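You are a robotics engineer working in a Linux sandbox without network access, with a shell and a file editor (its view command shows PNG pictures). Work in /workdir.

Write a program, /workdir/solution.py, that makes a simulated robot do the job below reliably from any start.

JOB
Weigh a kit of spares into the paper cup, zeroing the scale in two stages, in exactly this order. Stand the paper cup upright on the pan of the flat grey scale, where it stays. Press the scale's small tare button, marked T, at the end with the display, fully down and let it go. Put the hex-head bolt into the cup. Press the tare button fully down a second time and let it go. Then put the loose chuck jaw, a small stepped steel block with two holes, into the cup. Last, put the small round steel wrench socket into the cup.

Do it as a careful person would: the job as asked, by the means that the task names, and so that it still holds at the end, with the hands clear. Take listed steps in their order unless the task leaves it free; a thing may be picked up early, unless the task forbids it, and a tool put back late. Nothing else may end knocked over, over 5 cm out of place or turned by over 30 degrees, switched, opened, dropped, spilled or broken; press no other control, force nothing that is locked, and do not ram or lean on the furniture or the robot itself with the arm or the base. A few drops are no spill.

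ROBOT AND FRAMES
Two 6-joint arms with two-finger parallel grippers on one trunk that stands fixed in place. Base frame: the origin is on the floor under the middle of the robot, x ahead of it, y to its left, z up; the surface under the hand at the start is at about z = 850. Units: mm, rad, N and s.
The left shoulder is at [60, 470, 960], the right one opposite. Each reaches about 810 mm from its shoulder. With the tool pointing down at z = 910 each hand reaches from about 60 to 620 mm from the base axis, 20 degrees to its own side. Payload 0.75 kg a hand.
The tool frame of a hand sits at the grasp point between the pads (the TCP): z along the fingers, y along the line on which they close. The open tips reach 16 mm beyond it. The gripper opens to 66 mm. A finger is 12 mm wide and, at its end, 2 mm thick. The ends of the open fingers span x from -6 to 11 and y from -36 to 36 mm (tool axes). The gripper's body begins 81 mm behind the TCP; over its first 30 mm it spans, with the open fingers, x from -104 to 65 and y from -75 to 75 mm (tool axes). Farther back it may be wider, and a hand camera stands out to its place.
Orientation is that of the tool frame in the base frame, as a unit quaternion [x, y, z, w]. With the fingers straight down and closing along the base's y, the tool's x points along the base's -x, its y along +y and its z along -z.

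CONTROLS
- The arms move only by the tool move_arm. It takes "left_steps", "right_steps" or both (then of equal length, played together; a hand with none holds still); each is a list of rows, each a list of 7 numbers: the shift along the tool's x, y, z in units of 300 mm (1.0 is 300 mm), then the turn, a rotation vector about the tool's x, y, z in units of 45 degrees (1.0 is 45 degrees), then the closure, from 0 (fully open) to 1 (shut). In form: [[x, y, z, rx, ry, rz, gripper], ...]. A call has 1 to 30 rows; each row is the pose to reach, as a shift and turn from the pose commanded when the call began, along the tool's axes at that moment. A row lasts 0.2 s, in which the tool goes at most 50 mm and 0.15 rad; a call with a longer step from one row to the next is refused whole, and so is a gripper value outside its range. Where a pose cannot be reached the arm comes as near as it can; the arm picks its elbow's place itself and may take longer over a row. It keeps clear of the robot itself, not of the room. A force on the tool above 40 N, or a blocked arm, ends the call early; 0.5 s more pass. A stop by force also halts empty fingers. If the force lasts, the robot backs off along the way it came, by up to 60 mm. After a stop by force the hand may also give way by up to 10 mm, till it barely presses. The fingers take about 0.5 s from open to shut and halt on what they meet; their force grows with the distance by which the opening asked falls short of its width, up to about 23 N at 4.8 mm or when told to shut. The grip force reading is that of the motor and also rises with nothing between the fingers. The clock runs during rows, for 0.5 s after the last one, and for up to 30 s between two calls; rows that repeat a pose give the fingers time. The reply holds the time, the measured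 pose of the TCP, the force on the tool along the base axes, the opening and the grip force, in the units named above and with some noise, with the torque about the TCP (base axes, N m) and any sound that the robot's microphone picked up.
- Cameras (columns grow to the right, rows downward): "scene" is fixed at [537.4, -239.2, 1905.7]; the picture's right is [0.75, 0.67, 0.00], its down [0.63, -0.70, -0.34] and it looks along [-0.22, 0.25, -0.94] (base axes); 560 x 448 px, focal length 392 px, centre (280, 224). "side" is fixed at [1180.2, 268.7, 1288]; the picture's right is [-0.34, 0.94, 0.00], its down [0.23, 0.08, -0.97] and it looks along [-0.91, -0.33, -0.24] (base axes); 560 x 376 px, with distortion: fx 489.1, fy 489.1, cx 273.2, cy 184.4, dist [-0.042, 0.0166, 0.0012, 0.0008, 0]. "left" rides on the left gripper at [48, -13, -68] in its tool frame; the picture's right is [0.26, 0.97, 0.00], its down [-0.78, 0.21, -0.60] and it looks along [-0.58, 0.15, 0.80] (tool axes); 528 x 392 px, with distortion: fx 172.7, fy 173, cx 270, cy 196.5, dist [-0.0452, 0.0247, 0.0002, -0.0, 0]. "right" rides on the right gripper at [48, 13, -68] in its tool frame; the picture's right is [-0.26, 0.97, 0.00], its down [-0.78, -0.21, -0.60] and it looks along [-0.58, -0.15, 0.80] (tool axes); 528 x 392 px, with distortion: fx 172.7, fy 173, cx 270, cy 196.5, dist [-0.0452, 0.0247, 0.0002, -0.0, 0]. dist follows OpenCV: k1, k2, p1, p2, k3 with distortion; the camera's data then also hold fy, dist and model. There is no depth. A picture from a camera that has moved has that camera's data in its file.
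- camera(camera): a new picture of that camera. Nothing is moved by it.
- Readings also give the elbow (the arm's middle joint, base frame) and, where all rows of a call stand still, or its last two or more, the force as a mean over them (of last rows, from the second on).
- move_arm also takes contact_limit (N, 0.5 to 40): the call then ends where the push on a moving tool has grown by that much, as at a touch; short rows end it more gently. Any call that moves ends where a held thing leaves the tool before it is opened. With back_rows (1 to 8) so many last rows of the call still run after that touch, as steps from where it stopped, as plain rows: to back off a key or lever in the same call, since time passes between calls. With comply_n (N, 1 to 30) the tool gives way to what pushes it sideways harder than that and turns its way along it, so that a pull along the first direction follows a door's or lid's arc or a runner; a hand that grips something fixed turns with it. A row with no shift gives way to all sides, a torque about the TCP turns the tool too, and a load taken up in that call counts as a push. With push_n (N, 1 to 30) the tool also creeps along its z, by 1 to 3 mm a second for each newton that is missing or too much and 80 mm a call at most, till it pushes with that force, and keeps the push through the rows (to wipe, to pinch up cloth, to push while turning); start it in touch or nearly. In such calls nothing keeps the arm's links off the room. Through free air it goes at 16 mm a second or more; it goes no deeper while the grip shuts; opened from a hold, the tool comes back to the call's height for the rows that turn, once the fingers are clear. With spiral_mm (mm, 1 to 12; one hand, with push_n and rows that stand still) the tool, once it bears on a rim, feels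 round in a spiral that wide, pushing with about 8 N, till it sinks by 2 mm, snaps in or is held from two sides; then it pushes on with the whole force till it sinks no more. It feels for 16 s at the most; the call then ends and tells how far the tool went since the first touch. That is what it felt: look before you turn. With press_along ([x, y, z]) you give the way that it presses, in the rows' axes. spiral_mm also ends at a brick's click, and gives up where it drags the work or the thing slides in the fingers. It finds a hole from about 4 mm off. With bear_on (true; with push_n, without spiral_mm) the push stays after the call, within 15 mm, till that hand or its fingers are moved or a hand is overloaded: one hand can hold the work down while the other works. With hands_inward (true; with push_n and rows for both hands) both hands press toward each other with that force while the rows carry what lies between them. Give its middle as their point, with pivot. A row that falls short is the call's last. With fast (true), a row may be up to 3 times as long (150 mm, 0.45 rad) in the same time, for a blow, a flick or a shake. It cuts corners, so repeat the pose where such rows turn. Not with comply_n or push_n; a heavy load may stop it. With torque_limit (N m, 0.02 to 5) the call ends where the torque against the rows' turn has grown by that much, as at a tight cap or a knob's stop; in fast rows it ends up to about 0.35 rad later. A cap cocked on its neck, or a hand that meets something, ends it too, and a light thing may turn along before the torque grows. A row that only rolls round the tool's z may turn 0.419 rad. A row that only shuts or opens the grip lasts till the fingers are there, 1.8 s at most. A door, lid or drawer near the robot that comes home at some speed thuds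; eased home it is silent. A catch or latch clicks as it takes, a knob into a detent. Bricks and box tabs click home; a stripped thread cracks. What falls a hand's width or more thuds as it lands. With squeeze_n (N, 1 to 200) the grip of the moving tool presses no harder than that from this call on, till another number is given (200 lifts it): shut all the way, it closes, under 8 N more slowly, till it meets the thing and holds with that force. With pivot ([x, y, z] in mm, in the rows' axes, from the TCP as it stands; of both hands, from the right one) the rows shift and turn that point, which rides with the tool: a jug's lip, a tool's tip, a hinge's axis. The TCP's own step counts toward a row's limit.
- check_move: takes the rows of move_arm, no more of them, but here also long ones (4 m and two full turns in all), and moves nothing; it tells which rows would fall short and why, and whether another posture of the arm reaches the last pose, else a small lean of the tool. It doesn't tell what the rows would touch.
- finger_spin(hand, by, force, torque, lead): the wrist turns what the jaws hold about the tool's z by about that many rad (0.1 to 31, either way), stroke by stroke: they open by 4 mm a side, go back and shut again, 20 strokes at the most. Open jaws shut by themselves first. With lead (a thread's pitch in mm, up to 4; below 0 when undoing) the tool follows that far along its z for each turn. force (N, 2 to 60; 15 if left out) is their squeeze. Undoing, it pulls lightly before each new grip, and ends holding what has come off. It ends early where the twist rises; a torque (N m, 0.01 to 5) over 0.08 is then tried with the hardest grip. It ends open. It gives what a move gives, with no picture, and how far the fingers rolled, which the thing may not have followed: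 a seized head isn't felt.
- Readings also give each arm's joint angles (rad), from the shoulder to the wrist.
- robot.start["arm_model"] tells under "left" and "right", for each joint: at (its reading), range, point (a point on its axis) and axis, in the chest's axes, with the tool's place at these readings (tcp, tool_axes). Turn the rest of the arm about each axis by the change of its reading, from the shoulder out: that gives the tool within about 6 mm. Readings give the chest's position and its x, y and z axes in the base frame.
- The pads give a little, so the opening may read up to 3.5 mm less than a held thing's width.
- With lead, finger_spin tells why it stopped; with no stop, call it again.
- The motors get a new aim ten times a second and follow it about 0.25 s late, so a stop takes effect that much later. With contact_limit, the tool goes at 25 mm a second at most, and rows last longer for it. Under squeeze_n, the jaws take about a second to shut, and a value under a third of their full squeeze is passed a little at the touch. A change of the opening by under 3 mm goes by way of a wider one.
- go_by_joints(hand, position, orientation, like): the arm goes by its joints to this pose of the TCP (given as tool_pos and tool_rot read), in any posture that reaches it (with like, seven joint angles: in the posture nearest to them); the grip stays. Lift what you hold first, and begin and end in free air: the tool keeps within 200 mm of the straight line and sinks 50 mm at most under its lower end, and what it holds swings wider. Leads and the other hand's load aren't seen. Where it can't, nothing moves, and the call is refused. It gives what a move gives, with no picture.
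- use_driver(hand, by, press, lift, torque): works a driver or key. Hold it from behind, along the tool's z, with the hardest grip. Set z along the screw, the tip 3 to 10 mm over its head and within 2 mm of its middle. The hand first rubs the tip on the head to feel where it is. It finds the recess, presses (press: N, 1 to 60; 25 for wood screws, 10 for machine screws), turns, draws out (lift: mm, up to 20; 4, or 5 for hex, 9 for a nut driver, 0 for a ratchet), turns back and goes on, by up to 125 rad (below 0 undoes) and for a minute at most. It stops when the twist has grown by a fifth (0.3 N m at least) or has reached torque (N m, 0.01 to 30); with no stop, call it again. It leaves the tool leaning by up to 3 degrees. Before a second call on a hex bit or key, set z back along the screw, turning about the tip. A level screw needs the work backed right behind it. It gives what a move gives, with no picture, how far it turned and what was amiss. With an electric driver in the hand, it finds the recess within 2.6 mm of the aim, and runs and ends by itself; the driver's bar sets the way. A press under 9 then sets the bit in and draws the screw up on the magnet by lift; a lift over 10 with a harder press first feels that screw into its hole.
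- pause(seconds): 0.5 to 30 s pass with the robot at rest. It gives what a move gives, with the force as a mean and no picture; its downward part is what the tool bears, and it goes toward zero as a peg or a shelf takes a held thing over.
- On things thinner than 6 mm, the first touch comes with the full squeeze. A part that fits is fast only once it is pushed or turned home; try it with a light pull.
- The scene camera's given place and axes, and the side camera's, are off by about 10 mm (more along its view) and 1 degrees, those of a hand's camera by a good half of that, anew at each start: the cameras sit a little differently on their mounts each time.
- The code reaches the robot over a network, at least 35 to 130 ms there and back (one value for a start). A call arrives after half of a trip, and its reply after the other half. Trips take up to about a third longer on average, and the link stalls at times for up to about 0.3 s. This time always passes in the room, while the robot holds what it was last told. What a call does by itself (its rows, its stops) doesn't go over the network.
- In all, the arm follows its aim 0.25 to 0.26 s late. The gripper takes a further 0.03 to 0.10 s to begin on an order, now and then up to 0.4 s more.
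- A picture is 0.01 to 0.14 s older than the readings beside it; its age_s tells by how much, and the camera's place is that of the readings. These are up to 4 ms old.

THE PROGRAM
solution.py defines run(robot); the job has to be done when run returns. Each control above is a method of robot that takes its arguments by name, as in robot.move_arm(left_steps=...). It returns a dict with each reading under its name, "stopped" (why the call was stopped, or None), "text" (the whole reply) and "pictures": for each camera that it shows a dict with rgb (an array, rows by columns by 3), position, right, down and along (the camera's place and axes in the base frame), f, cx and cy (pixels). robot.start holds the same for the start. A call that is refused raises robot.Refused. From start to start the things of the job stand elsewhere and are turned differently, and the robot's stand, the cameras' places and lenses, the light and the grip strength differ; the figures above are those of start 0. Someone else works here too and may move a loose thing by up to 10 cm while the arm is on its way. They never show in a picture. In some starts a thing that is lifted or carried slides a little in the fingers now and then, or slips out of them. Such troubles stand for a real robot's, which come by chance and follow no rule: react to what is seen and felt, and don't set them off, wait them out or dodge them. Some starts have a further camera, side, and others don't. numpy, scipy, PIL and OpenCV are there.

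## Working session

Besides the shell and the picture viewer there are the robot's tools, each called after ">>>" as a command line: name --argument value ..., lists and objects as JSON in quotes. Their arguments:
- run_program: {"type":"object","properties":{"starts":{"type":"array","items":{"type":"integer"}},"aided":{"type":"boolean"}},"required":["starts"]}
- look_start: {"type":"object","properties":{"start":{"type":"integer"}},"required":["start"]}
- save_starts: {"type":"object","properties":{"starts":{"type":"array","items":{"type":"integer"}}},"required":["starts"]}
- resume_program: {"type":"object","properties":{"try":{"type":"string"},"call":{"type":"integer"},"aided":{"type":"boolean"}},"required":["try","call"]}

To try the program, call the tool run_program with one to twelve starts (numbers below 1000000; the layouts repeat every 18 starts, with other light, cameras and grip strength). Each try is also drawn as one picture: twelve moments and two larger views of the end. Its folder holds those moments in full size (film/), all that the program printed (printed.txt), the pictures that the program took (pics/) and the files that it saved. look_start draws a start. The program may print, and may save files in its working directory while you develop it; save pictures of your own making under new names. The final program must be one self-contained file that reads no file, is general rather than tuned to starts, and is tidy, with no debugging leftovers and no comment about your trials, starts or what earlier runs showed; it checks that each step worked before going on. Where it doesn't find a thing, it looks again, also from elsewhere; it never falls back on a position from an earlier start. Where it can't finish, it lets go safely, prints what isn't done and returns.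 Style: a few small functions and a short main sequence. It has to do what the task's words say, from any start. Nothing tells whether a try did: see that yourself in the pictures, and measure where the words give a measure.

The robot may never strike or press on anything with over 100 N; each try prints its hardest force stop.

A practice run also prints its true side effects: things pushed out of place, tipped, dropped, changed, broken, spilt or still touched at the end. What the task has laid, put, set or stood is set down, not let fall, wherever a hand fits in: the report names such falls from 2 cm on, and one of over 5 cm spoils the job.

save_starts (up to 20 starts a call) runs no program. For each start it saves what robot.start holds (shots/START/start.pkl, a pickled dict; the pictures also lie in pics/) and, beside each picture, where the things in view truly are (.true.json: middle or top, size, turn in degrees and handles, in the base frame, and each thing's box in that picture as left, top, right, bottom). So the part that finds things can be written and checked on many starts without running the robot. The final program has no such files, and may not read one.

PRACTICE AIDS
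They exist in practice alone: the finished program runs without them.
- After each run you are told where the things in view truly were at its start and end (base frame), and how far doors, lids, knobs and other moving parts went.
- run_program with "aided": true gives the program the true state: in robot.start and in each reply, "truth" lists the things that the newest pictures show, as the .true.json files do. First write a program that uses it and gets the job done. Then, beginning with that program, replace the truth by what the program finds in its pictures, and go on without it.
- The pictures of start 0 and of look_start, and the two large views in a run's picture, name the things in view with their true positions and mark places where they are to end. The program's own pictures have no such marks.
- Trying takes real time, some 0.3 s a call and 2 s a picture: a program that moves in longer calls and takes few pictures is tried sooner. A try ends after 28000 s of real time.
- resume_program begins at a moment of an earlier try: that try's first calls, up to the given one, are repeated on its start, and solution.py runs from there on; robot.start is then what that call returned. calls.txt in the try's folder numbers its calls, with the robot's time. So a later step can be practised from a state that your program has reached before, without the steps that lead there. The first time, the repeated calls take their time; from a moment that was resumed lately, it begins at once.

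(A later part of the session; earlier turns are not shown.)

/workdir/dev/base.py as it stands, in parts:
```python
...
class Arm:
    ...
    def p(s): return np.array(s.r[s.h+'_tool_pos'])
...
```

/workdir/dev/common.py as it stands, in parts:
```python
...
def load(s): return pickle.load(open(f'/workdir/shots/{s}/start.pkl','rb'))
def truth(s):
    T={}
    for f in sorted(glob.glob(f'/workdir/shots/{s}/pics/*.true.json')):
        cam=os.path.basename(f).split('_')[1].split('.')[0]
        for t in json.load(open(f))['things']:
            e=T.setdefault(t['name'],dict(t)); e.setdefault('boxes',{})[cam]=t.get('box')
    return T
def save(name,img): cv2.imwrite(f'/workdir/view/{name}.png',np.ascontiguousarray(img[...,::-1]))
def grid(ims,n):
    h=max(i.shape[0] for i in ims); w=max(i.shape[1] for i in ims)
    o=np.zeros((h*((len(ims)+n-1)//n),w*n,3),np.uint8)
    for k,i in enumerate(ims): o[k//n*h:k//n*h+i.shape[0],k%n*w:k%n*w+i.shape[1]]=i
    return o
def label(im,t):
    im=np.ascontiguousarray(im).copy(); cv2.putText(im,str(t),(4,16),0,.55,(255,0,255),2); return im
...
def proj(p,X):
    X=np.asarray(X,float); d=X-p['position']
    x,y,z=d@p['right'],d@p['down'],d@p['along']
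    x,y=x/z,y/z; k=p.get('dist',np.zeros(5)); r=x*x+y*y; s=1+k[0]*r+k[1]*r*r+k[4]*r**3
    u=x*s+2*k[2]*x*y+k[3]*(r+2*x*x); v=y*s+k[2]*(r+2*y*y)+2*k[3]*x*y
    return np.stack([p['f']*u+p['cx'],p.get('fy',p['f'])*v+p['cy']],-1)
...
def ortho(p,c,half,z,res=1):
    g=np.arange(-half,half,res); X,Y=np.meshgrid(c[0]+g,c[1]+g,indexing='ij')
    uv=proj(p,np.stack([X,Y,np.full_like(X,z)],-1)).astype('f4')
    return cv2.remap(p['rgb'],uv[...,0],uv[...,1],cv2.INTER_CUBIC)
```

>>> run_program --starts '[0,3,5]' --aided true

```text
start 0: the program ran to its end; ended at 65 s after 55 calls; force stops 0; side effects: none; picture: runs/003_start0/film.png
truly, at the start (base frame, mm): paper cup middle [423.0, 288.0, 906.0], turned -170.0 degrees; parts scale pan top [416.0, -18.0, 868.0], turned -180.0 degrees; parts scale tare button middle [361.0, 86.0, 869.0], slid to -0.0 (shut 0.0, open 2.0); bolt middle [542.0, -310.0, 859.0], turned -40.0 degrees; spare chuck jaw middle [479.0, -144.0, 868.0], turned -12.0 degrees; socket middle [444.0, -303.0, 864.0], turned 167.0 degrees; parts scale middle [416.0, 0.0, 859.0], turned -180.0 degrees
truly, at the end (base frame, mm): paper cup middle [423.0, 288.0, 906.0], turned -170.0 degrees; parts scale pan top [416.0, -18.0, 868.0], turned -180.0 degrees; parts scale tare button middle [361.0, 86.0, 869.0], slid to -0.0 (shut 0.0, open 2.0); bolt middle [542.0, -310.0, 859.0], turned -40.0 degrees; spare chuck jaw middle [479.0, -144.0, 868.0], turned -12.0 degrees; socket middle [444.0, -303.0, 864.0], turned 167.0 degrees; raw casting middle [581.0, 427.0, 898.0], turned -87.0 degrees; red-marked casting middle [580.0, 564.0, 898.0], turned -92.0 degrees; hex key middle [566.0, -550.0, 852.0], turned -78.0 degrees
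truly, parts that move: parts scale tare button slides from 0 (shut) to 2 (open) mm: -0 at the start, -0 to -0 on the way, -0 at the end; left table drawer slides from 0 (shut) to 320 (open) mm: 0 at the start, 0 to 0 on the way, 0 at the end
[18.1, 15.5, 3.8] 66.1 None 13.4 5.4
right want [ 446. -100. 1010.] err [-2.2  0.4  1.7] [ 0.2 -0.1  0.5] [-22.3, -19.5, -10.3] 66.1 None 16.2 5.43
right want [ 456.    0. 1010.] err [ 0.6 -1.6  6.6] [ 0.5 -0.   0.2] [4.4, 5.6, 7.2] 66.1 None 17.9 3.81
right want [ 456.    0. 1010.] err [ 0.6 -1.3  3.4] [ 0.4  0.1 -0.3] [-11.8, -14.0, -5.0] 66.1 None 20.4 4.36
right want [ 476. -120.  960.] err [-0.6  3.2  6.1] [ 1.2 -0.3  0. ] [0.8, 2.6, 4.5] 66.1 None 22.5 2.49
right want [ 476. -120.  960.] err [-1.8  1.5  2.9] [0.5 0.3 0.3] [-9.9, -8.1, -0.6] 66.1 None 24.9 6.5
right want [ 416. -160. 1050.] err [  3.3   1.5 -11.7] [-0.3  1.1 -0.3] [18.0, 15.3, 5.9] 66.1 None 27.0 4.93
right want [ 356. -160. 1050.] err [ 1.6  0.2 -9.3] [-0.4  1.2  0.1] [14.6, 14.0, 6.8] 66.1 None 28.3 2.36
right want [ 416.  -60. 1070.] err [ 0.2 -2.1  1.7] [0.1 0.3 0.1] [-18.2, -21.5, -13.7] 66.1 None 30.0 3.09
right want [ 280. -420. 1150.] err [ 3.   1.8 -2.7] [0.9 0.3 0.3] [12.4, 2.9, 8.0] 66.1 None 33.4 7.26
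left want [ 416.   60. 1070.] err [-0.8  2.4  4.1] [-0.4  0.1 -0. ] [-16.3, 19.0, -11.8] 66.1 None 37.0 7.63
left want [ 416.   60. 1070.] err [-1.2  1.4  4.3] [-0.5  0.1  0.3] [-10.7, 11.5, -5.7] 66.1 None 39.5 5.06
left want [ 416.   60. 1070.] err [-1.   1.4  4.2] [-0.5  0.2  0.4] [-10.5, 11.8, -5.0] 66.1 None 42.0 5.58
left want [ 446.  100. 1030.] err [-0.9 -1.1  6.7] [-0.9 -0.4 -0. ] [-5.4, 3.6, 0.3] 66.1 None 43.4 2.11
left want [ 446.  100. 1030.] err [  1.8  -0.9 -14.7] [ 0.9  1.6 -0.1] [18.1, -16.4, 5.4] 66.1 None 45.5 3.69
left want [ 446.  100. 1030.] err [-0.8  0.3  3.3] [-0.3  0.  -0.4] [-19.2, 17.8, -9.3] 66.1 None 48.3 3.99
left want [ 456.    0. 1030.] err [-0.3  1.4  3.3] [-0.2  0.2 -0.1] [-5.6, 5.7, 0.9] 66.1 None 50.0 3.77
left want [ 456.    0. 1030.] err [0.  0.8 2.8] [-0.3  0.4  0.4] [-3.7, 5.7, -0.9] 66.1 None 52.5 6.12
left want [ 476.  120. 1030.] err [  0.6  -3.  -18.3] [0.5 1.7 0.2] [8.1, -8.0, -2.0] 66.1 None 54.6 4.88
left want [ 476.  120. 1030.] err [  1.   -0.9 -16.4] [ 0.8  1.7 -0.1] [12.4, -10.1, 2.0] 66.1 None 57.1 4.33
left want [ 416.  160. 1050.] err [  3.3  -1.9 -13.7] [0.4 1.3 0.6] [18.3, -15.9, 6.0] 66.1 None 59.0 2.41
left want [ 356.  160. 1050.] err [  1.8  -0.9 -10.3] [0.6 1.3 0.1] [15.7, -15.1, 5.5] 66.1 None 60.2 2.01
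left want [ 416.   60. 1070.] err [-0.9  2.8  4. ] [-0.4  0.2 -0.1] [-15.8, 19.1, -11.0] 66.1 None 61.9 3.17
left want [ 280.  420. 1150.] err [ 3.5 -0.2 -2.3] [-0.9  0.5 -0.2] [9.7, -2.3, 7.8] 66.1 None 65.3 5.46

start 3: the program ran to its end; ended at 66 s after 55 calls; force stops 0; side effects: none; picture: runs/003_start3/film.png
truly, at the start (base frame, mm): paper cup middle [341.0, 337.0, 906.0], turned 176.0 degrees; parts scale pan top [372.0, 32.0, 868.0], turned 180.0 degrees; parts scale tare button middle [317.0, 136.0, 869.0], slid to -0.0 (shut 0.0, open 2.0); bolt middle [557.0, -189.0, 859.0], turned -80.0 degrees; spare chuck jaw middle [337.0, -134.0, 868.0], turned -108.0 degrees; socket middle [443.0, -227.0, 864.0], turned 78.0 degrees; parts scale middle [372.0, 50.0, 859.0], turned 180.0 degrees
truly, at the end (base frame, mm): paper cup middle [341.0, 337.0, 906.0], turned 176.0 degrees; parts scale pan top [372.0, 32.0, 868.0], turned 180.0 degrees; parts scale tare button middle [317.0, 136.0, 869.0], slid to -0.0 (shut 0.0, open 2.0); bolt middle [557.0, -189.0, 859.0], turned -80.0 degrees; spare chuck jaw middle [337.0, -134.0, 868.0], turned -108.0 degrees; socket middle [443.0, -227.0, 864.0], turned 78.0 degrees; raw casting middle [537.0, 477.0, 898.0], turned -87.0 degrees; hex key middle [522.0, -500.0, 852.0], turned -78.0 degrees; red-marked casting middle [536.0, 614.0, 898.0], turned -92.0 degrees; pin gauge middle [537.0, -626.0, 893.0], turned -90.0 degrees; pin gauge middle [537.0, -658.0, 893.0], turned -90.0 degrees; pin gauge middle [537.0, -690.0, 893.0], turned -90.0 degrees; parts tray middle [609.0, 545.0, 867.0], turned -90.0 degrees
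truly, parts that move: parts scale tare button slides from 0 (shut) to 2 (open) mm: -0 at the start, -0 to -0 on the way, -0 at the end; left table drawer slides from 0 (shut) to 320 (open) mm: 0 at the start, 0 to 0 on the way, 0 at the end; right table drawer slides from 0 (shut) to 320 (open) mm: 0 at the start, 0 to 0 on the way, 0 at the end
-1.   1.5  0.3] [15.9, 20.2, 4.8] 65.9 None 13.2 5.09
right want [ 402.  -50. 1010.] err [-1.7 -0.1  3.2] [ 0.3 -0.1  0.3] [-2.4, -3.2, 2.0] 65.9 None 16.1 6.08
right want [ 412.   50. 1010.] err [-0.1 -3.1  3.3] [-0.2  0.3  0.3] [-15.3, -24.0, -7.3] 65.9 None 17.8 3.38
right want [ 412.   50. 1010.] err [ 0.1 -1.7  3.3] [ 0.1  0.  -0.1] [-12.9, -19.8, -7.0] 65.9 None 20.4 3.82
right want [432. -70. 960.] err [-0.8  1.7  4.9] [ 1. -0.  0.] [-10.0, -9.9, -1.4] 65.9 None 22.5 4.58
right want [432. -70. 960.] err [-0.3  0.6  3. ] [0.6 0.1 0.3] [-5.1, -5.2, -0.5] 65.9 None 25.0 6.89
right want [ 372. -110. 1050.] err [  4.1   1.2 -11.4] [-0.4  0.8 -0.5] [16.8, 19.5, 5.9] 65.9 None 26.9 3.96
right want [ 312. -110. 1050.] err [ 2.4  0.9 -8.8] [-0.7  0.9 -0.1] [13.3, 18.7, 6.3] 65.9 None 28.3 2.36
right want [ 372.  -10. 1070.] err [-1.3 -3.9  2.9] [ 0.2  0.2 -0.1] [-14.5, -21.4, -11.2] 65.9 None 30.0 4.03
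right want [ 280. -420. 1150.] err [ 1.9 -0.5 -4. ] [0.9 0.5 0.1] [9.0, 2.4, 4.4] 65.9 None 33.7 7.1
left want [ 372.  110. 1070.] err [-1.6  1.3  2.8] [-0.5  0.  -0. ] [-13.9, 17.5, -11.1] 65.9 None 36.9 7.07
left want [ 372.  110. 1070.] err [0.  0.4 2.5] [-0.4 -0.1  0.2] [1.0, 0.0, 2.3] 65.9 None 39.5 6.12
left want [ 372.  110. 1070.] err [0.  0.4 2.2] [-0.3  0.   0.4] [-1.0, 1.5, 0.8] 65.9 None 42.0 3.85
left want [ 402.  150. 1030.] err [  0.7  -1.4 -11.7] [0.8 1.3 0.2] [16.8, -15.9, 5.1] 65.9 None 43.5 2.56
left want [ 402.  150. 1030.] err [  1.5  -0.3 -10.2] [ 0.7  1.6 -0. ] [14.0, -13.1, 4.2] 65.9 None 45.7 2.74
left want [ 402.  150. 1030.] err [-1.5  0.4  2.6] [-0.5  0.1 -0.3] [-15.0, 13.4, -8.5] 65.9 None 48.6 5.28
left want [ 412.   50. 1030.] err [0.5 1.8 3.3] [-0.3  0.2  0.1] [-13.3, 16.4, -7.8] 65.9 None 50.6 4.61
left want [ 412.   50. 1030.] err [0.3 0.8 2.9] [-0.2  0.2  0.4] [-2.2, 3.0, 1.7] 65.9 None 53.2 6.02
left want [ 432.  170. 1030.] err [  2.3  -3.8 -13. ] [0.4 1.2 0.1] [15.6, -13.0, 1.2] 65.9 None 55.1 3.16
left want [ 432.  170. 1030.] err [  1.6  -1.7 -12.5] [ 0.5  1.4 -0.2] [8.3, -6.9, -0.5] 65.9 None 57.6 3.83
left want [ 372.  210. 1050.] err [ 2.2 -0.7 -8. ] [0.4 1.2 0.3] [13.2, -11.1, 5.7] 65.9 None 59.6 2.73
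left want [ 312.  210. 1050.] err [ 2.  -1.  -5.2] [ 0.5  0.9 -0.1] [11.8, -10.9, 4.3] 65.9 None 60.9 2.59
left want [ 372.  110. 1070.] err [-0.4  1.7  3.5] [-0.3 -0.   0.1] [-14.2, 18.2, -11.5] 65.9 None 62.6 2.79
left want [ 280.  420. 1150.] err [ 4.   0.2 -2.8] [-0.7  0.2 -0.3] [10.2, -2.9, 6.6] 65.9 None 65.8 6.0

start 5: the program ran to its end; ended at 67 s after 55 calls; force stops 0; side effects: none; picture: runs/003_start5/film.png
truly, at the start (base frame, mm): paper cup middle [293.0, 205.0, 906.0], turned 104.0 degrees; parts scale pan top [350.0, -18.0, 868.0], turned -180.0 degrees; parts scale tare button middle [295.0, 86.0, 869.0], slid to -0.0 (shut 0.0, open 2.0); bolt middle [428.0, -326.0, 859.0], turned -51.0 degrees; spare chuck jaw middle [269.0, -197.0, 868.0], turned 136.0 degrees; socket middle [411.0, -180.0, 864.0], turned 1.0 degrees; parts scale middle [350.0, 0.0, 859.0], turned -180.0 degrees; parts tray middle [587.0, 175.0, 867.0], turned -90.0 degrees; left table drawer middle [382.0, 140.0, 726.0], slid to 0.0 (shut 0.0, open 320.0)
truly, at the end (base frame, mm): paper cup middle [293.0, 205.0, 906.0], turned 104.0 degrees; parts scale pan top [350.0, -18.0, 868.0], turned -180.0 degrees; parts scale tare button middle [295.0, 86.0, 869.0], slid to -0.0 (shut 0.0, open 2.0); bolt middle [428.0, -326.0, 859.0], turned -51.0 degrees; spare chuck jaw middle [269.0, -197.0, 868.0], turned 136.0 degrees; socket middle [411.0, -180.0, 864.0], turned 1.0 degrees; raw casting middle [515.0, 427.0, 898.0], turned -87.0 degrees; red-marked casting middle [514.0, 564.0, 898.0], turned -92.0 degrees; hex key middle [500.0, -550.0, 852.0], turned -78.0 degrees; parts tray middle [587.0, 495.0, 867.0], turned -90.0 degrees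; machined pump housing middle [627.0, -450.0, 894.0], turned -114.0 degrees; right table drawer middle [382.0, -510.0, 726.0], slid to 0.0 (shut 0.0, open 320.0); raw casting middle [645.0, 424.0, 898.0], turned -94.0 degrees
truly, parts that move: parts scale tare button slides from 0 (shut) to 2 (open) mm: -0 at the start, -0 to -0 on the way, -0 at the end; left table drawer slides from 0 (shut) to 320 (open) mm: 0 at the start, 0 to 0 on the way, 0 at the end; right table drawer slides from 0 (shut) to 320 (open) mm: 0 at the start, 0 to 0 on the way, 0 at the end
, 14.8, 2.9] 65.9 None 13.6 5.05
right want [ 380. -100. 1010.] err [-2.1  0.2  2.2] [ 0.3 -0.2  0.5] [-12.0, -13.1, -6.0] 65.9 None 16.6 6.83
right want [ 390.    0. 1010.] err [ 0.2 -2.9  2.8] [-0.1  0.4 -0.1] [-14.7, -22.2, -7.1] 65.9 None 18.3 3.01
right want [ 390.    0. 1010.] err [ 0.  -0.7  2.4] [ 0.2  0.  -0.3] [-11.4, -17.6, -6.7] 65.9 None 20.9 3.51
right want [ 410. -120.  960.] err [ -1.5   1.7 -15.2] [-0.7  1.4 -0.2] [17.2, 18.8, 1.8] 65.9 None 22.9 5.1
right want [ 410. -120.  960.] err [ -0.8  -0.1 -14.4] [-1.   1.3  0.5] [1.4, 3.8, -5.8] 65.9 None 25.4 6.72
right want [ 350. -160. 1050.] err [  3.6   2.5 -10. ] [-0.5  1.1 -0.5] [15.2, 13.7, 4.6] 65.9 None 27.4 4.06
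right want [ 290. -160. 1050.] err [ 0.7  0.9 -8.1] [-0.7  1.   0.1] [11.8, 14.4, 6.0] 65.9 None 28.8 2.88
right want [ 350.  -60. 1070.] err [-1.5 -2.6  1.6] [ 0.3 -0.   0.2] [-14.2, -21.4, -13.3] 65.9 None 30.5 3.69
right want [ 280. -420. 1150.] err [ 4.3  0.  -4.1] [0.8 0.6 0.1] [10.7, 3.6, 6.7] 65.9 None 33.9 6.57
left want [ 350.   60. 1070.] err [1.4 2.8 0.6] [-0.1  0.2  0.1] [-9.1, 14.0, -6.2] 65.9 None 37.3 8.53
left want [ 350.   60. 1070.] err [0.8 1.3 1.5] [-0.1  0.   0.3] [-15.4, 23.4, -14.4] 65.9 None 39.9 5.92
left want [ 350.   60. 1070.] err [0.5 0.4 1. ] [-0.1 -0.1  0.5] [-8.6, 11.5, -7.8] 65.9 None 42.5 4.62
left want [ 380.  100. 1030.] err [  0.9  -3.1 -11.8] [0.9 1.1 0.2] [15.7, -19.3, 7.2] 65.9 None 44.0 1.86
left want [ 380.  100. 1030.] err [ 2.5 -0.8 -9.2] [ 0.8  1.3 -0. ] [14.7, -16.1, 4.7] 65.9 None 46.2 3.18
left want [ 380.  100. 1030.] err [-2.   0.9  3.3] [-0.2 -0.1 -0.2] [-16.3, 18.2, -10.4] 65.9 None 49.1 7.23
left want [ 390.    0. 1030.] err [-0.9  2.5  2.8] [0.3 0.5 0.1] [-15.9, 23.5, -9.9] 65.9 None 50.9 4.26
left want [ 390.    0. 1030.] err [-0.1  0.3  2.4] [-0.   0.1  0.2] [-4.1, 7.1, -1.9] 65.9 None 53.7 4.56
left want [ 410.  120. 1030.] err [  1.6  -4.6 -11.6] [0.5 1.2 0. ] [18.9, -20.5, 6.7] 65.9 None 55.6 2.67
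left want [ 410.  120. 1030.] err [  0.3  -1.6 -12.1] [ 1.   1.5 -0.1] [11.3, -11.2, 1.8] 65.9 None 58.2 3.55
left want [ 350.  160. 1050.] err [ 4.3 -1.5 -8.1] [0.6 1.  0.5] [15.0, -14.9, 6.5] 65.9 None 60.1 3.45
left want [ 290.  160. 1050.] err [ 1.8 -1.2 -7. ] [0.5 0.8 0.1] [11.7, -15.0, 6.4] 65.9 None 61.5 2.11
left want [ 350.   60. 1070.] err [-0.2  3.   2.4] [ 0.1  0.2 -0. ] [-15.8, 24.0, -15.8] 65.9 None 63.3 2.35
left want [ 280.  420. 1150.] err [ 3.2 -1.9 -0.5] [-0.8  0.2 -0.3] [10.1, -2.9, 7.5] 65.9 None 66.6 7.99
```

```bash
cd /workdir/dev; python3 -c "
from common import *
L=pickle.load(open('../runs/003_start0/log.pkl','rb'))
P=[list(r['pictures'].values())[0] for t,r,_ in L]
T=truth(0); c=T['parts scale']['centre']
ims=[]
for i in [0,1,2,3,4,5,6,8,13,15,17,20]:
    im=ortho(P[i],c,150,868,.75)
    cv2.rectangle(im,(int((150-110)/.75),int((150-85)/.75)),(int((150+110)/.75),int((150+85)/.75)),(255,0,0),1)
    cv2.circle(im,(int((150+86)/.75),int((150-55)/.75)),2,(255,0,0),-1)
    ims.append(label(im,L[i][0]))
save('a',grid(ims,4))
"
```

```text
(no output)
```

View /workdir/view/a.png

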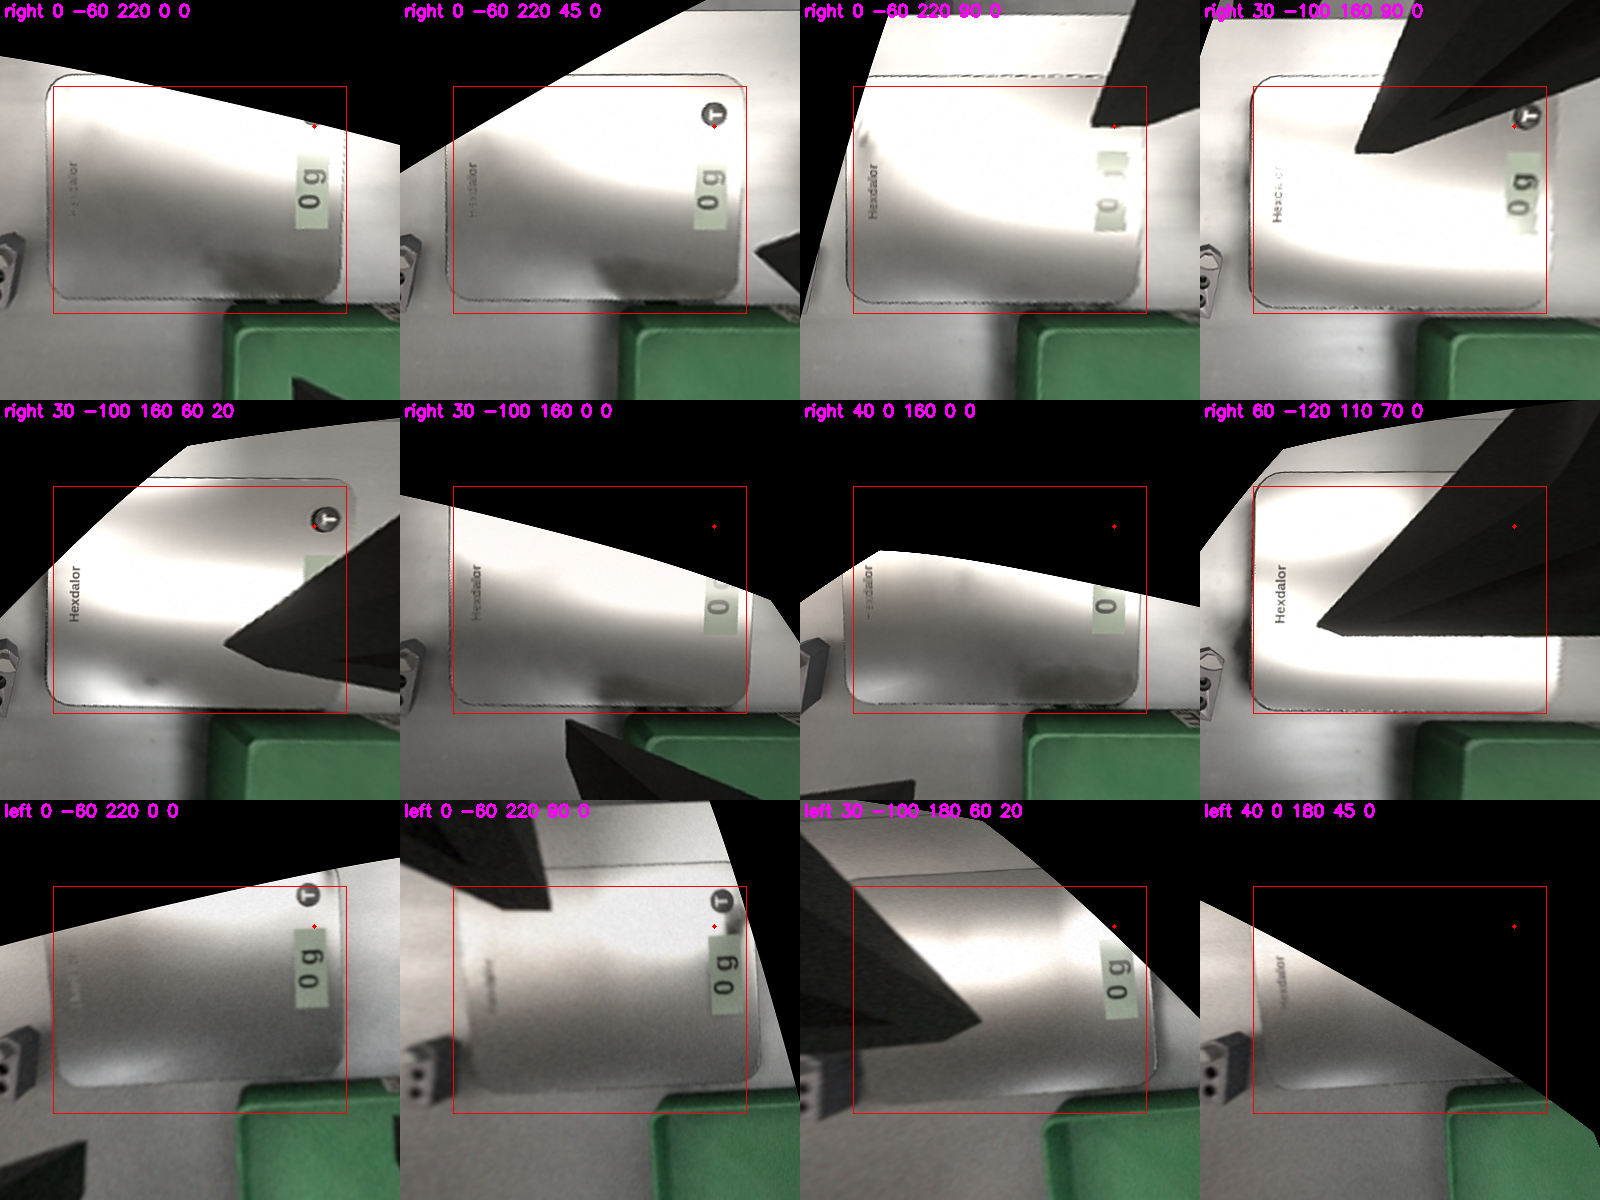

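```bash
cd /workdir/dev; cat > posefit.py <<'E'
from common import *
from scipy.optimize import least_squares
from scipy.ndimage import map_coordinates, gaussian_filter
def line(a,b,n): 
    t=(np.arange(n)+.5)/n; a=np.array(a,float);b=np.array(b,float)
    return a+t[:,None]*(b-a), np.tile((b-a)/np.linalg.norm(b-a),(n,1))
def circ(c,r,n,a0=0,a1=2*np.pi):
    a=a0+(np.arange(n)+.5)/n*(a1-a0)
    return np.array(c)+r*np.c_[np.cos(a),np.sin(a),0*a], np.c_[-np.sin(a),np.cos(a),0*a]
def rect(c,hx,hy,n,r=0):
    c=np.array(c,float);o=[]
    for s in (1,-1):
        o+=[line(c+[s*hx,-hy+r,0],c+[s*hx,hy-r,0],n),line(c+[-hx+r,s*hy,0],c+[hx-r,s*hy,0],n)]
    return o
def model(sc,g):
    c=np.array([sc[0],sc[1],868.])
    o=rect(c,84.5,109.5,25,20)+rect(c+[g[0],g[1],0],g[2],g[3],8,1)+[circ(c+[-55,86,3],g[4],20)]
    return np.vstack([a for a,b in o]),np.vstack([b for a,b in o])
def moved(p,x,piv):
    R=Rot.from_rotvec(np.radians(x[3:])); q=dict(p)
    q['position']=R.apply(p['position']-piv)+piv+x[:3]
    for k in ('right','down','along'): q[k]=R.apply(p[k])
    return q
def fit(p,piv,X,Tn,x0,reaches=(6,4,3,2,2)):
    g=p['rgb'].astype('f4').mean(-1); fing=cv2.dilate((cv2.morphologyEx((g<38).astype('u1'),cv2.MORPH_OPEN,np.ones((5,5)))),np.ones((9,9)))
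    g=gaussian_filter(np.sqrt(g),.6); x=np.array(x0,float)
    for reach in reaches:
        q=moved(p,x,piv); u=proj(q,X); t=proj(q,X+Tn)-u; t/=np.linalg.norm(t,axis=1)[:,None]; n=t[:,::-1]*[1,-1]
        ok=(u[:,0]>8)&(u[:,0]<519)&(u[:,1]>8)&(u[:,1]<383)&((X-q['position'])@q['along']>20)
        ok[ok]&=fing[u[ok,1].astype(int),u[ok,0].astype(int)]==0
        s=np.arange(-reach-1,reach+1.1,.25); P=u[:,None]+s[None,:,None]*n[:,None]
        v=sum(map_coordinates(g,[(P+k*t[:,None])[...,1],(P+k*t[:,None])[...,0]],order=1) for k in(-1,0,1))/3
        e=gaussian_filter((v[:,4:]-v[:,:-4])**2,(0,4)); k=e.argmax(1); off=s[2:-2][k]; w=np.minimum(np.sqrt(e.max(1))/.25,1)*ok
        tgt=u+off[:,None]*n
        f=lambda x:np.r_[w*((proj(moved(p,x,piv),X)-tgt)*n).sum(1),x[:3]/40,x[3:]/15]
        r=least_squares(f,x,loss='cauchy',f_scale=.7); x=r.x
    res=r.fun[:-6]
    return x,w,res,np.sqrt(np.diag(np.linalg.inv(r.jac.T@r.jac)))*.5,(tgt,n)
def auto(p,piv,sc,g):
    X,Tn=model(sc,g); best=None
    G=np.sqrt(p['rgb'].astype('f4').mean(-1)); E=np.minimum(np.hypot(cv2.Sobel(G,-1,1,0),cv2.Sobel(G,-1,0,1)),3); E=gaussian_filter(E,1)
    c=[]
    for a in np.arange(-7,7.1,.7):
        for b in np.arange(-7,7.1,.7):
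          for cz in (-3,0,3):
            u=proj(moved(p,np.array([0,0,0,a,b,cz]),piv),X); c.append((map_coordinates(E,[u[:,1],u[:,0]],order=1).sum(),a,b,cz))
    for _,a,b,cz in sorted(c)[::-1][:6]:
        r=fit(p,piv,X,Tn,[0,0,0,a,b,cz]); sco=(r[1]*(np.abs(r[2])<.6*r[1])).sum()
        if best is None or sco>best[0]: best=(sco,r)
    return best
if __name__=='__main__':
    g=[3,86,29,12,9.7]; out={}
    for s in (0,3,5):
        L=pickle.load(open(f'../runs/003_start{s}/log.pkl','rb')); sc=truth(s)['parts scale']['centre']
        for i,(t,r,rd) in enumerate(L):
            h=t.split()[0]; p=r['pictures'][h]; piv=np.array(rd[h+'_tool_pos'])
            sco,(x,w,res,sd,tn)=auto(p,piv,sc,g)
            out[s,i]=(h,x,sd,sco,w,tn)
            if sco>60: print(s,i,t.ljust(26),int(sco),x.round(1),sd.round(1).max(),np.round(rd[h+'_joint angles'],2)[[0,1,3,4,5,6]])
    pickle.dump(out,open('poses.pkl','wb'))
E
time python3 posefit.py
```

```text
0 0 right 0 -60 220 0 0        65 [ 4.3 -1.2 -7.3  1.5 -2.1  0.1] 2.4 [0.86 0.55 0.74 0.   1.63 0.85]
0 1 right 0 -60 220 45 0       70 [-2.8  9.9 -1.3 -0.9 -3.  -0.6] 1.9 [0.86 0.55 0.74 0.01 1.62 0.08]
0 2 right 0 -60 220 90 0       73 [ 8.4  9.5 -1.8 -0.8 -0.  -0.4] 3.3 [ 0.86  0.56  0.73  0.    1.62 -0.71]
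0 3 right 30 -100 160 90 0     75 [-1.3  4.  -5.5 -0.2 -2.1 -0. ] 1.6 [ 0.77  0.65  0.74  0.01  1.7  -0.81]
0 4 right 30 -100 160 60 20    60 [ 1.6  7.6 -0.2 -1.  -1.8  0.5] 2.2 [ 0.76  0.41  1.25  0.01  1.16 -0.29]
0 10 right 0 -160 200 50 0      62 [ 4.1  6.7 -0.5 -1.8 -1.5  0.3] 3.6 [ 0.71  0.44  1.03  0.01  1.69 -0.16]
0 11 right -60 -160 200 50 0    69 [-3.1  4.1 -5.1 -0.2 -3.1 -0.1] 2.6 [ 0.8   0.26  1.3   0.01  1.61 -0.07]
0 12 right 0 -60 220 45 0       82 [-4.1  8.8 -1.4 -0.7 -3.3 -0.8] 1.9 [0.85 0.56 0.74 0.01 1.63 0.06]
0 13 left 0 -60 220 0 0         72 [14.6 11.2 -6.1 -2.1 -3.6 -3.3] 2.0 [0.85 0.55 0.74 0.01 1.62 0.85]
0 14 left 0 -60 220 45 0        69 [  4.3 -12.8   7.3   2.3  -4.9  -3. ] 1.7 [0.85 0.55 0.74 0.01 1.62 0.07]
0 15 left 0 -60 220 90 0        72 [ 14.9 -15.6   5.6   1.9  -1.   -3.6] 2.1 [ 0.85  0.55  0.74  0.    1.62 -0.71]
0 16 left 30 -100 180 90 0      81 [  9.3 -13.   -0.1   1.6  -2.1  -3.2] 1.5 [ 0.76  0.61  0.74  0.01  1.68 -0.81]
0 17 left 30 -100 180 60 20     63 [  6.7 -11.7   6.2   2.4  -4.1  -4.2] 1.9 [ 0.76  0.41  1.18  0.01  1.23 -0.29]
0 21 left 60 -120 180 70 0      79 [  2.4 -11.1   3.7   2.2  -4.8  -2.9] 1.5 [ 0.7   0.66  0.74  0.01  1.65 -0.52]
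0 23 left 0 -160 200 50 0       75 [14.6 -7.5  2.6  1.7 -2.3 -3.7] 1.5 [ 0.71  0.44  1.03  0.01  1.7  -0.15]
0 24 left -60 -160 200 50 0     74 [ 15.1  -5.6 -11.4  -0.9  -4.   -3.4] 2.3 [ 0.8   0.26  1.29  0.01  1.61 -0.07]
0 25 left 0 -60 220 45 0        61 [  5.6 -11.9   7.    2.1  -4.6  -3.1] 2.0 [0.85 0.55 0.74 0.01 1.62 0.06]
3 0 right 0 -60 220 0 0        62 [ 14.5 -13.9  -5.3   0.6   3.1  -3.2] 2.9 [0.98 0.56 0.71 0.   1.58 0.98]
3 1 right 0 -60 220 45 0       70 [ 7.2 -5.8  0.1 -1.2  1.6 -4. ] 2.1 [0.98 0.56 0.72 0.   1.57 0.19]
3 2 right 0 -60 220 90 0       64 [22.7 -6.9 -3.9 -0.3  5.1 -4. ] 4.1 [ 0.98  0.56  0.72  0.    1.57 -0.59]
3 3 right 30 -100 160 90 0     61 [13.  -3.6 -1.  -2.   3.2 -3.5] 2.9 [ 0.89  0.65  0.74  0.    1.66 -0.69]
3 4 right 30 -100 160 60 20    61 [ 6.8 -3.4  1.8 -1.6  1.9 -3.4] 2.5 [ 0.88  0.44  1.2   0.01  1.19 -0.17]
3 11 right -60 -160 200 50 0    63 [30.1 -9.5  5.6 -1.7  4.5 -1.7] 4.4 [0.95 0.3  1.23 0.01 1.63 0.08]
3 12 right 0 -60 220 45 0       66 [ 21.  -15.4  -8.8   1.5   4.1  -2.3] 2.1 [0.97 0.55 0.75 0.   1.56 0.19]
3 14 left 0 -60 220 45 0        86 [ 19.5  -3.3 -16.1   3.3  -1.7   0.1] 1.9 [0.86 0.44 0.9  0.   1.79 0.07]
3 15 left 0 -60 220 90 0        87 [  8.5  -3.6 -14.3   3.2  -3.3  -0.5] 1.9 [ 0.86  0.44  0.9   0.    1.79 -0.71]
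3 16 left 30 -100 180 90 0      77 [ 8.2 -8.2 -8.2  6.  -2.5 -1.7] 1.6 [ 0.75  0.41  1.13  0.    1.62 -0.82]
3 17 left 30 -100 180 60 20     67 [ 11.2 -10.4  -9.4   5.   -2.3  -2.2] 1.3 [ 0.75  0.17  1.52  0.01  1.13 -0.3 ]
3 21 left 60 -120 180 70 0      73 [ 13.7 -13.8 -10.4   8.2  -0.7  -1.8] 1.4 [ 0.68  0.46  1.06  0.01  1.64 -0.54]
3 23 left 0 -160 200 50 0       75 [ 17.2  -0.3 -16.1   2.9  -1.7  -2.5] 1.3 [ 0.69  0.18  1.4   0.01  1.58 -0.18]
3 24 left -60 -160 200 50 0     86 [ 14.2  -3.5 -21.8   3.   -4.6  -1.5] 1.2 [ 0.8   0.03  1.59  0.    1.54 -0.08]
3 25 left 0 -60 220 45 0        83 [ 21.9  -4.1 -16.    3.4  -1.    0.1] 2.2 [0.85 0.44 0.9  0.   1.79 0.07]
5 0 right 0 -60 220 0 0        74 [ 8.2 -1.9 -3.3 -0.3  1.9  1.8] 1.5 [0.96 0.55 0.71 0.   1.84 0.96]
5 1 right 0 -60 220 45 0       75 [ 9.1 -3.4 -7.1  1.   1.5  1.2] 2.4 [0.96 0.56 0.73 0.   1.83 0.17]
5 2 right 0 -60 220 90 0       89 [12.8 -1.6 -5.7  1.2  3.1  1.8] 2.2 [ 0.96  0.56  0.72  0.    1.83 -0.62]
5 3 right 30 -100 160 90 0     72 [ 2.5 -0.3 -4.1  0.6  0.9  0.6] 1.2 [ 0.86  0.5   1.07  0.    1.61 -0.71]
5 7 right 40 0 160 45 0        67 [ 12.2 -10.1  -7.1   3.    2.5   1.7] 1.1 [0.96 0.67 0.74 0.   1.5  0.18]
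5 8 right 60 -120 110 70 0     63 [ 2.6 -1.9 -4.9  0.7  0.4  0.6] 0.8 [ 0.79  0.53  1.18  0.01  1.45 -0.44]
5 11 right -60 -160 200 50 0    73 [ 3.6 -0.4  4.4 -0.8  1.1  1. ] 3.1 [0.93 0.11 1.5  0.01 1.56 0.06]
5 12 right 0 -60 220 45 0       68 [11.8 -1.7 -5.1  0.5  2.5  2.3] 1.9 [0.95 0.53 0.76 0.   1.81 0.17]
5 13 left 0 -60 220 0 0         91 [ -0.8 -12.5  13.2   1.8  -1.6   3.5] 1.8 [0.95 0.54 0.74 0.   1.82 0.95]
5 14 left 0 -60 220 45 0        92 [ 3.8 -6.9 13.2  0.8 -1.2  3.3] 2.4 [0.95 0.55 0.73 0.   1.83 0.17]
5 15 left 0 -60 220 90 0        106 [10.5 -1.5 12.2 -0.5 -0.5  3.3] 2.0 [ 0.96  0.55  0.73 -0.    1.83 -0.61]
5 16 left 30 -100 180 90 0      92 [ 6.1 -0.6  9.8 -0.4 -1.8  3. ] 1.4 [ 0.86  0.51  0.98  0.    1.68 -0.71]
5 17 left 30 -100 180 60 20     78 [-0.5 -0.1 11.7 -0.3 -1.3  2.6] 1.2 [ 0.85  0.24  1.42  0.01  1.16 -0.2 ]
5 18 left 30 -100 180 0 0       77 [-2.6 -6.8 11.3  0.9 -2.5  3.2] 1.7 [0.86 0.47 1.   0.   1.67 0.85]
5 19 left 40 0 180 0 0          72 [ 2.3 -9.8  8.8  1.1  0.6  4.4] 2.1 [0.96 0.62 0.76 0.   1.49 0.96]
5 21 left 60 -120 180 70 0      84 [ 6.9 -3.5  8.6  1.1 -1.2  3. ] 1.5 [ 0.79  0.54  0.92  0.01  1.7  -0.44]
5 22 left 60 -120 180 20 0      62 [-0.3 -0.7  5.3 -0.4 -2.3  3.1] 2.2 [0.78 0.53 0.94 0.01 1.7  0.43]
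5 23 left 0 -160 200 50 0       93 [ 3.9 -1.  16.   0.8 -1.8  2.9] 2.1 [ 0.81  0.25  1.3   0.01  1.61 -0.05]
5 24 left -60 -160 200 50 0     83 [ 8.2 12.9 14.6 -3.7 -0.2  2.3] 2.2 [0.93 0.11 1.49 0.   1.56 0.05]
5 25 left 0 -60 220 45 0        89 [ 6.2 -7.3 13.1  1.  -0.6  3.3] 2.4 [0.95 0.54 0.74 0.   1.83 0.17]
real	0m34.718s
user	0m34.685s
sys	0m0.144s
```

```bash
cd /workdir/dev; python3 -c "
from common import *
ims=[]
for s in (0,3,5):
    L=pickle.load(open(f'../runs/003_start{s}/log.pkl','rb'))
    for i in (3,17):
        t,r,rd=L[i]; h=t.split()[0]; p=r['pictures'][h]
        R=Rot.from_quat(rd[h+'_tool_rot']); tp=np.array(rd[h+'_tool_pos'])
        im=cv2.resize(p['rgb'][110:250,160:370],None,fx=4,fy=4,interpolation=cv2.INTER_CUBIC)
        im=(255*(im/255)**.6).astype('u1')
        for x in (-6,6):
            for y in (-33,33):
                u=(proj(p,tp+R.apply([x,y,16]))-[160,110]+.5)*4; cv2.circle(im,tuple(u.astype(int)),3,(255,0,0),-1)
        ims.append(label(im,f'{s} {h}'))
save('a',grid(ims,2))
"
```

```text
(no output)
```

View /workdir/view/a.png

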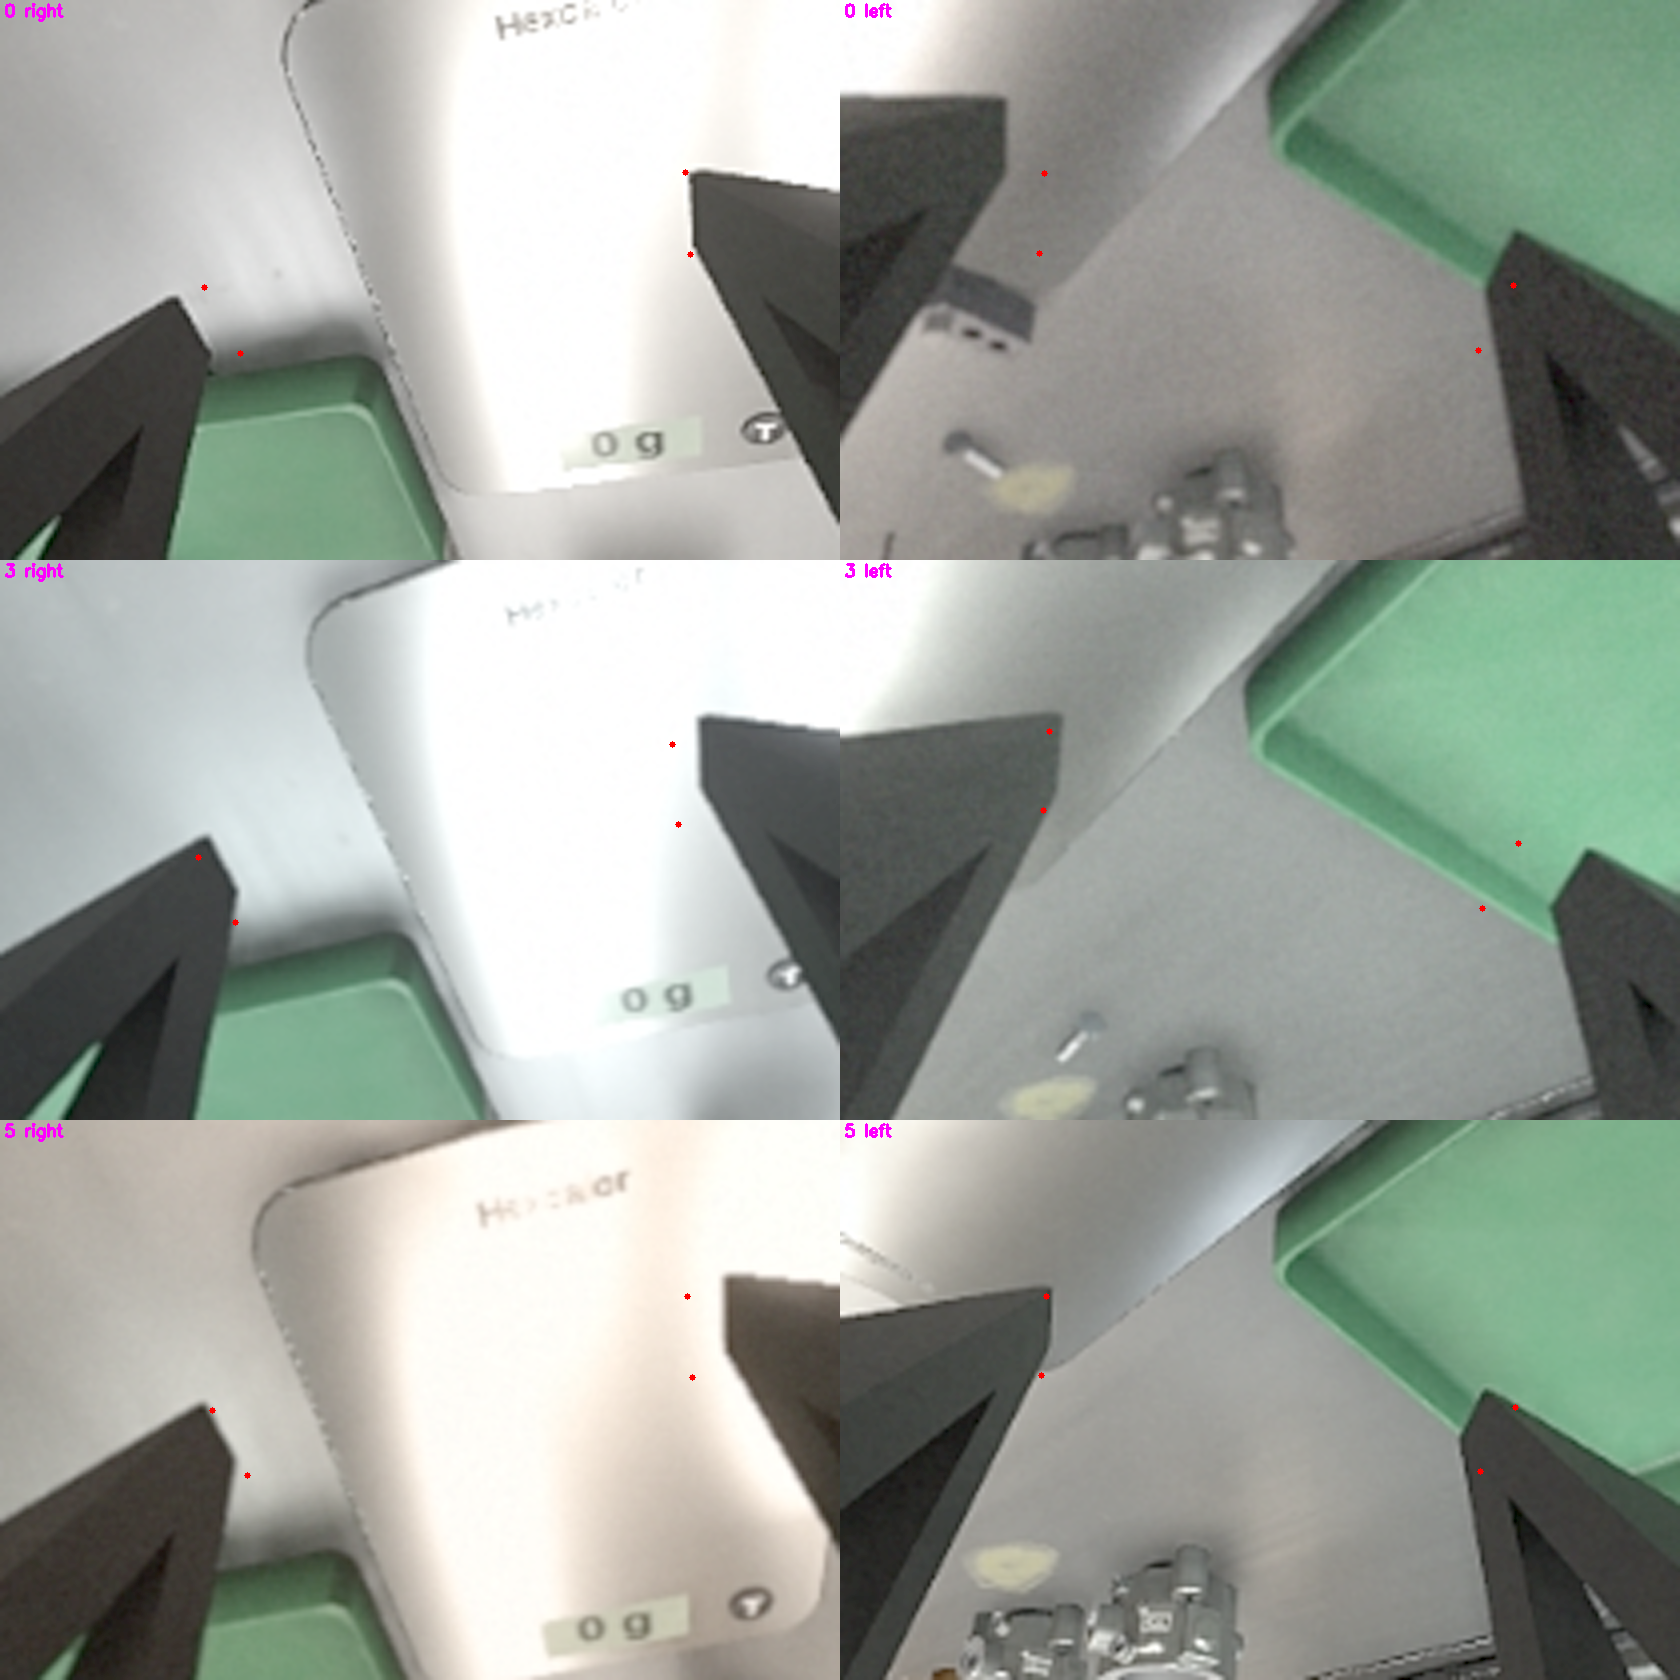

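```bash
cd /workdir/dev; cat > tips.py <<'E'
from common import *
from scipy.optimize import least_squares
def corners(gray,hand):
    """sub-pixel tip corners from the silhouette"""
    z=4; g=cv2.resize(cv2.GaussianBlur(gray,(0,0),.6),None,fx=z,fy=z,interpolation=cv2.INTER_CUBIC)
    out=[]
    for side in (0,1):
        x0,x1=((130,265),(275,410))[side]; y0,y1=100,235
        w=g[y0*z:y1*z,x0*z:x1*z]; dark=np.percentile(w,10); th=dark+.4*(np.percentile(w,65)-dark)
        n,lab,st,_=cv2.connectedComponentsWithStats((w<th).astype('u1'))
        m=lab==1+st[1:,4].argmax(); v,u=np.nonzero(m); P=np.c_[(u+.5)/z-.5+x0,(v+.5)/z-.5+y0]
        s=1 if side==0 else -1
        a=P[(P@[s*.8,-1]).argmax()]
        out.append(a)
    return np.array(out)
if __name__=='__main__':
    L=pickle.load(open('../runs/002_start0/log.pkl','rb'))
    for i in (13,15,17,19):
        t,r,rd=L[i]; p=r['pictures']['right']; print(t,rd['right_finger_gap'])
    ims=[]
    for i in (13,15,17,19,21):
        t,r,rd=L[i]; p=r['pictures']['right']
        im=cv2.resize(p['rgb'][140:220,190:350],None,fx=5,fy=5,interpolation=cv2.INTER_CUBIC); ims.append((255*(im/255)**.6).astype('u1'))
        print(corners(p['rgb'].astype('f4').mean(-1),'right').round(1).ravel())
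    for h in ('left','right'):
        C=[]
        for s in range(20):
            d=load(s); C.append(corners(d['pictures'][h]['rgb'].astype('f4').mean(-1),h).ravel())
        C=np.array(C); print(h,np.median(C,0),np.median(np.hypot(*(C[:,:2]-C[:,2:]).T)),np.sort(np.hypot(*(C[:,:2]-C[:,2:]).T)).round(0))
        p=d['pictures'][h];R=Rot.from_quat(d[h+'_tool_rot']); print(proj(p,d[h+'_tool_pos']+R.apply([[5,-33,16],[5,33,16]])))
E
python3 tips.py
cat > kin.py <<'E'
from common import *
def fk(m,q):
    R=Rot.identity();t=np.zeros(3)
    for a,p,ax,qq in zip(m['at'],m['point'],m['axis'],q):
        if not np.any(ax): continue
        r=Rot.from_rotvec(np.array(ax)/np.linalg.norm(ax)*(qq-a)); t=t+R.apply(p-r.apply(p)); R=R*r
    return R.apply(m['tcp'])+t+[0,0,960],R*Rot.from_matrix(np.array(m['tool_axes']).T)
if __name__=='__main__':
    L=pickle.load(open('../runs/003_start3/log.pkl','rb')); M=load(3)['arm_model']
    for t,r,rd in L[::3]:
        h=t.split()[0]; p,R=fk(M[h],rd[h+'_joint angles']); print((p-rd[h+'_tool_pos']).round(1),np.degrees((R*Rot.from_quat(rd[h+'_tool_rot']).inv()).as_rotvec()).round(2), r['pictures'][h]['age_s'], Rot.from_quat(rd[h+'_tool_rot']).inv().apply(r['pictures'][h]['position']-rd[h+'_tool_pos']).round(1))
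E
python3 kin.py
```

```text
grip 0 66.1
grip 0.25 50.0
grip 0.5 32.9
grip 0.75 16.0
[204.1 183.9 332.6 153.1]
[217.6 180.4 315.1 157.1]
[232.9 176.6 298.1 160.9]
[248.6 173.1 281.1 164.9]
[264.4 168.9 274.6 174.4]
left [210.25  145.75  296.5   185.375] 93.91971421808235 [ 24.  71.  72.  75.  77.  78.  81.  87.  87.  93.  95. 102. 103. 113.
 113. 115. 118. 119. 126. 133.]
[[210.76152596 154.8729677 ]
 [327.02994556 182.49463981]]
right [210.25  179.5   330.875 145.375] 124.07270690756746 [ 90.  91.  93. 112. 113. 115. 120. 121. 122. 124. 124. 125. 126. 126.
 127. 129. 130. 130. 132. 134.]
[[211.03841325 185.40240276]
 [328.68328062 157.69048662]]
[0.  0.1 0.5] [ 0.01 -0.03  0.01] 0.032 [ 48.7  12.2 -66.2]
[ 0.3 -0.3  0.1] [-0.02 -0.02 -0.01] 0.016 [ 47.8  13.7 -66.4]
[ 0.5 -0.4  0. ] [-0.05  0.   -0.05] 0.044 [ 48.9  12.1 -66.5]
[0.2 0.  0.2] [-0.05 -0.07  0.1 ] 0.018 [ 48.4  12.9 -66.3]
[ 0.5 -0.2 -0.2] [-0.08 -0.04 -0.1 ] 0.038 [ 47.9  13.9 -66.2]
[-0.2  0.2  0.2] [ 0.01 -0.01  0.  ] 0.038 [ 47.8 -12.8 -68.4]
[0.4 0.3 0.6] [-0.01 -0.08  0.09] 0.033 [ 47.5 -12.9 -68.4]
[ 0.  -0.   0.2] [0.01 0.   0.02] 0.038 [ 47.4 -12.7 -68.5]
[ 0.1  0.1 -0.2] [ 0.06  0.11 -0.01] 0.043 [ 47.3 -12.6 -68.2]
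```

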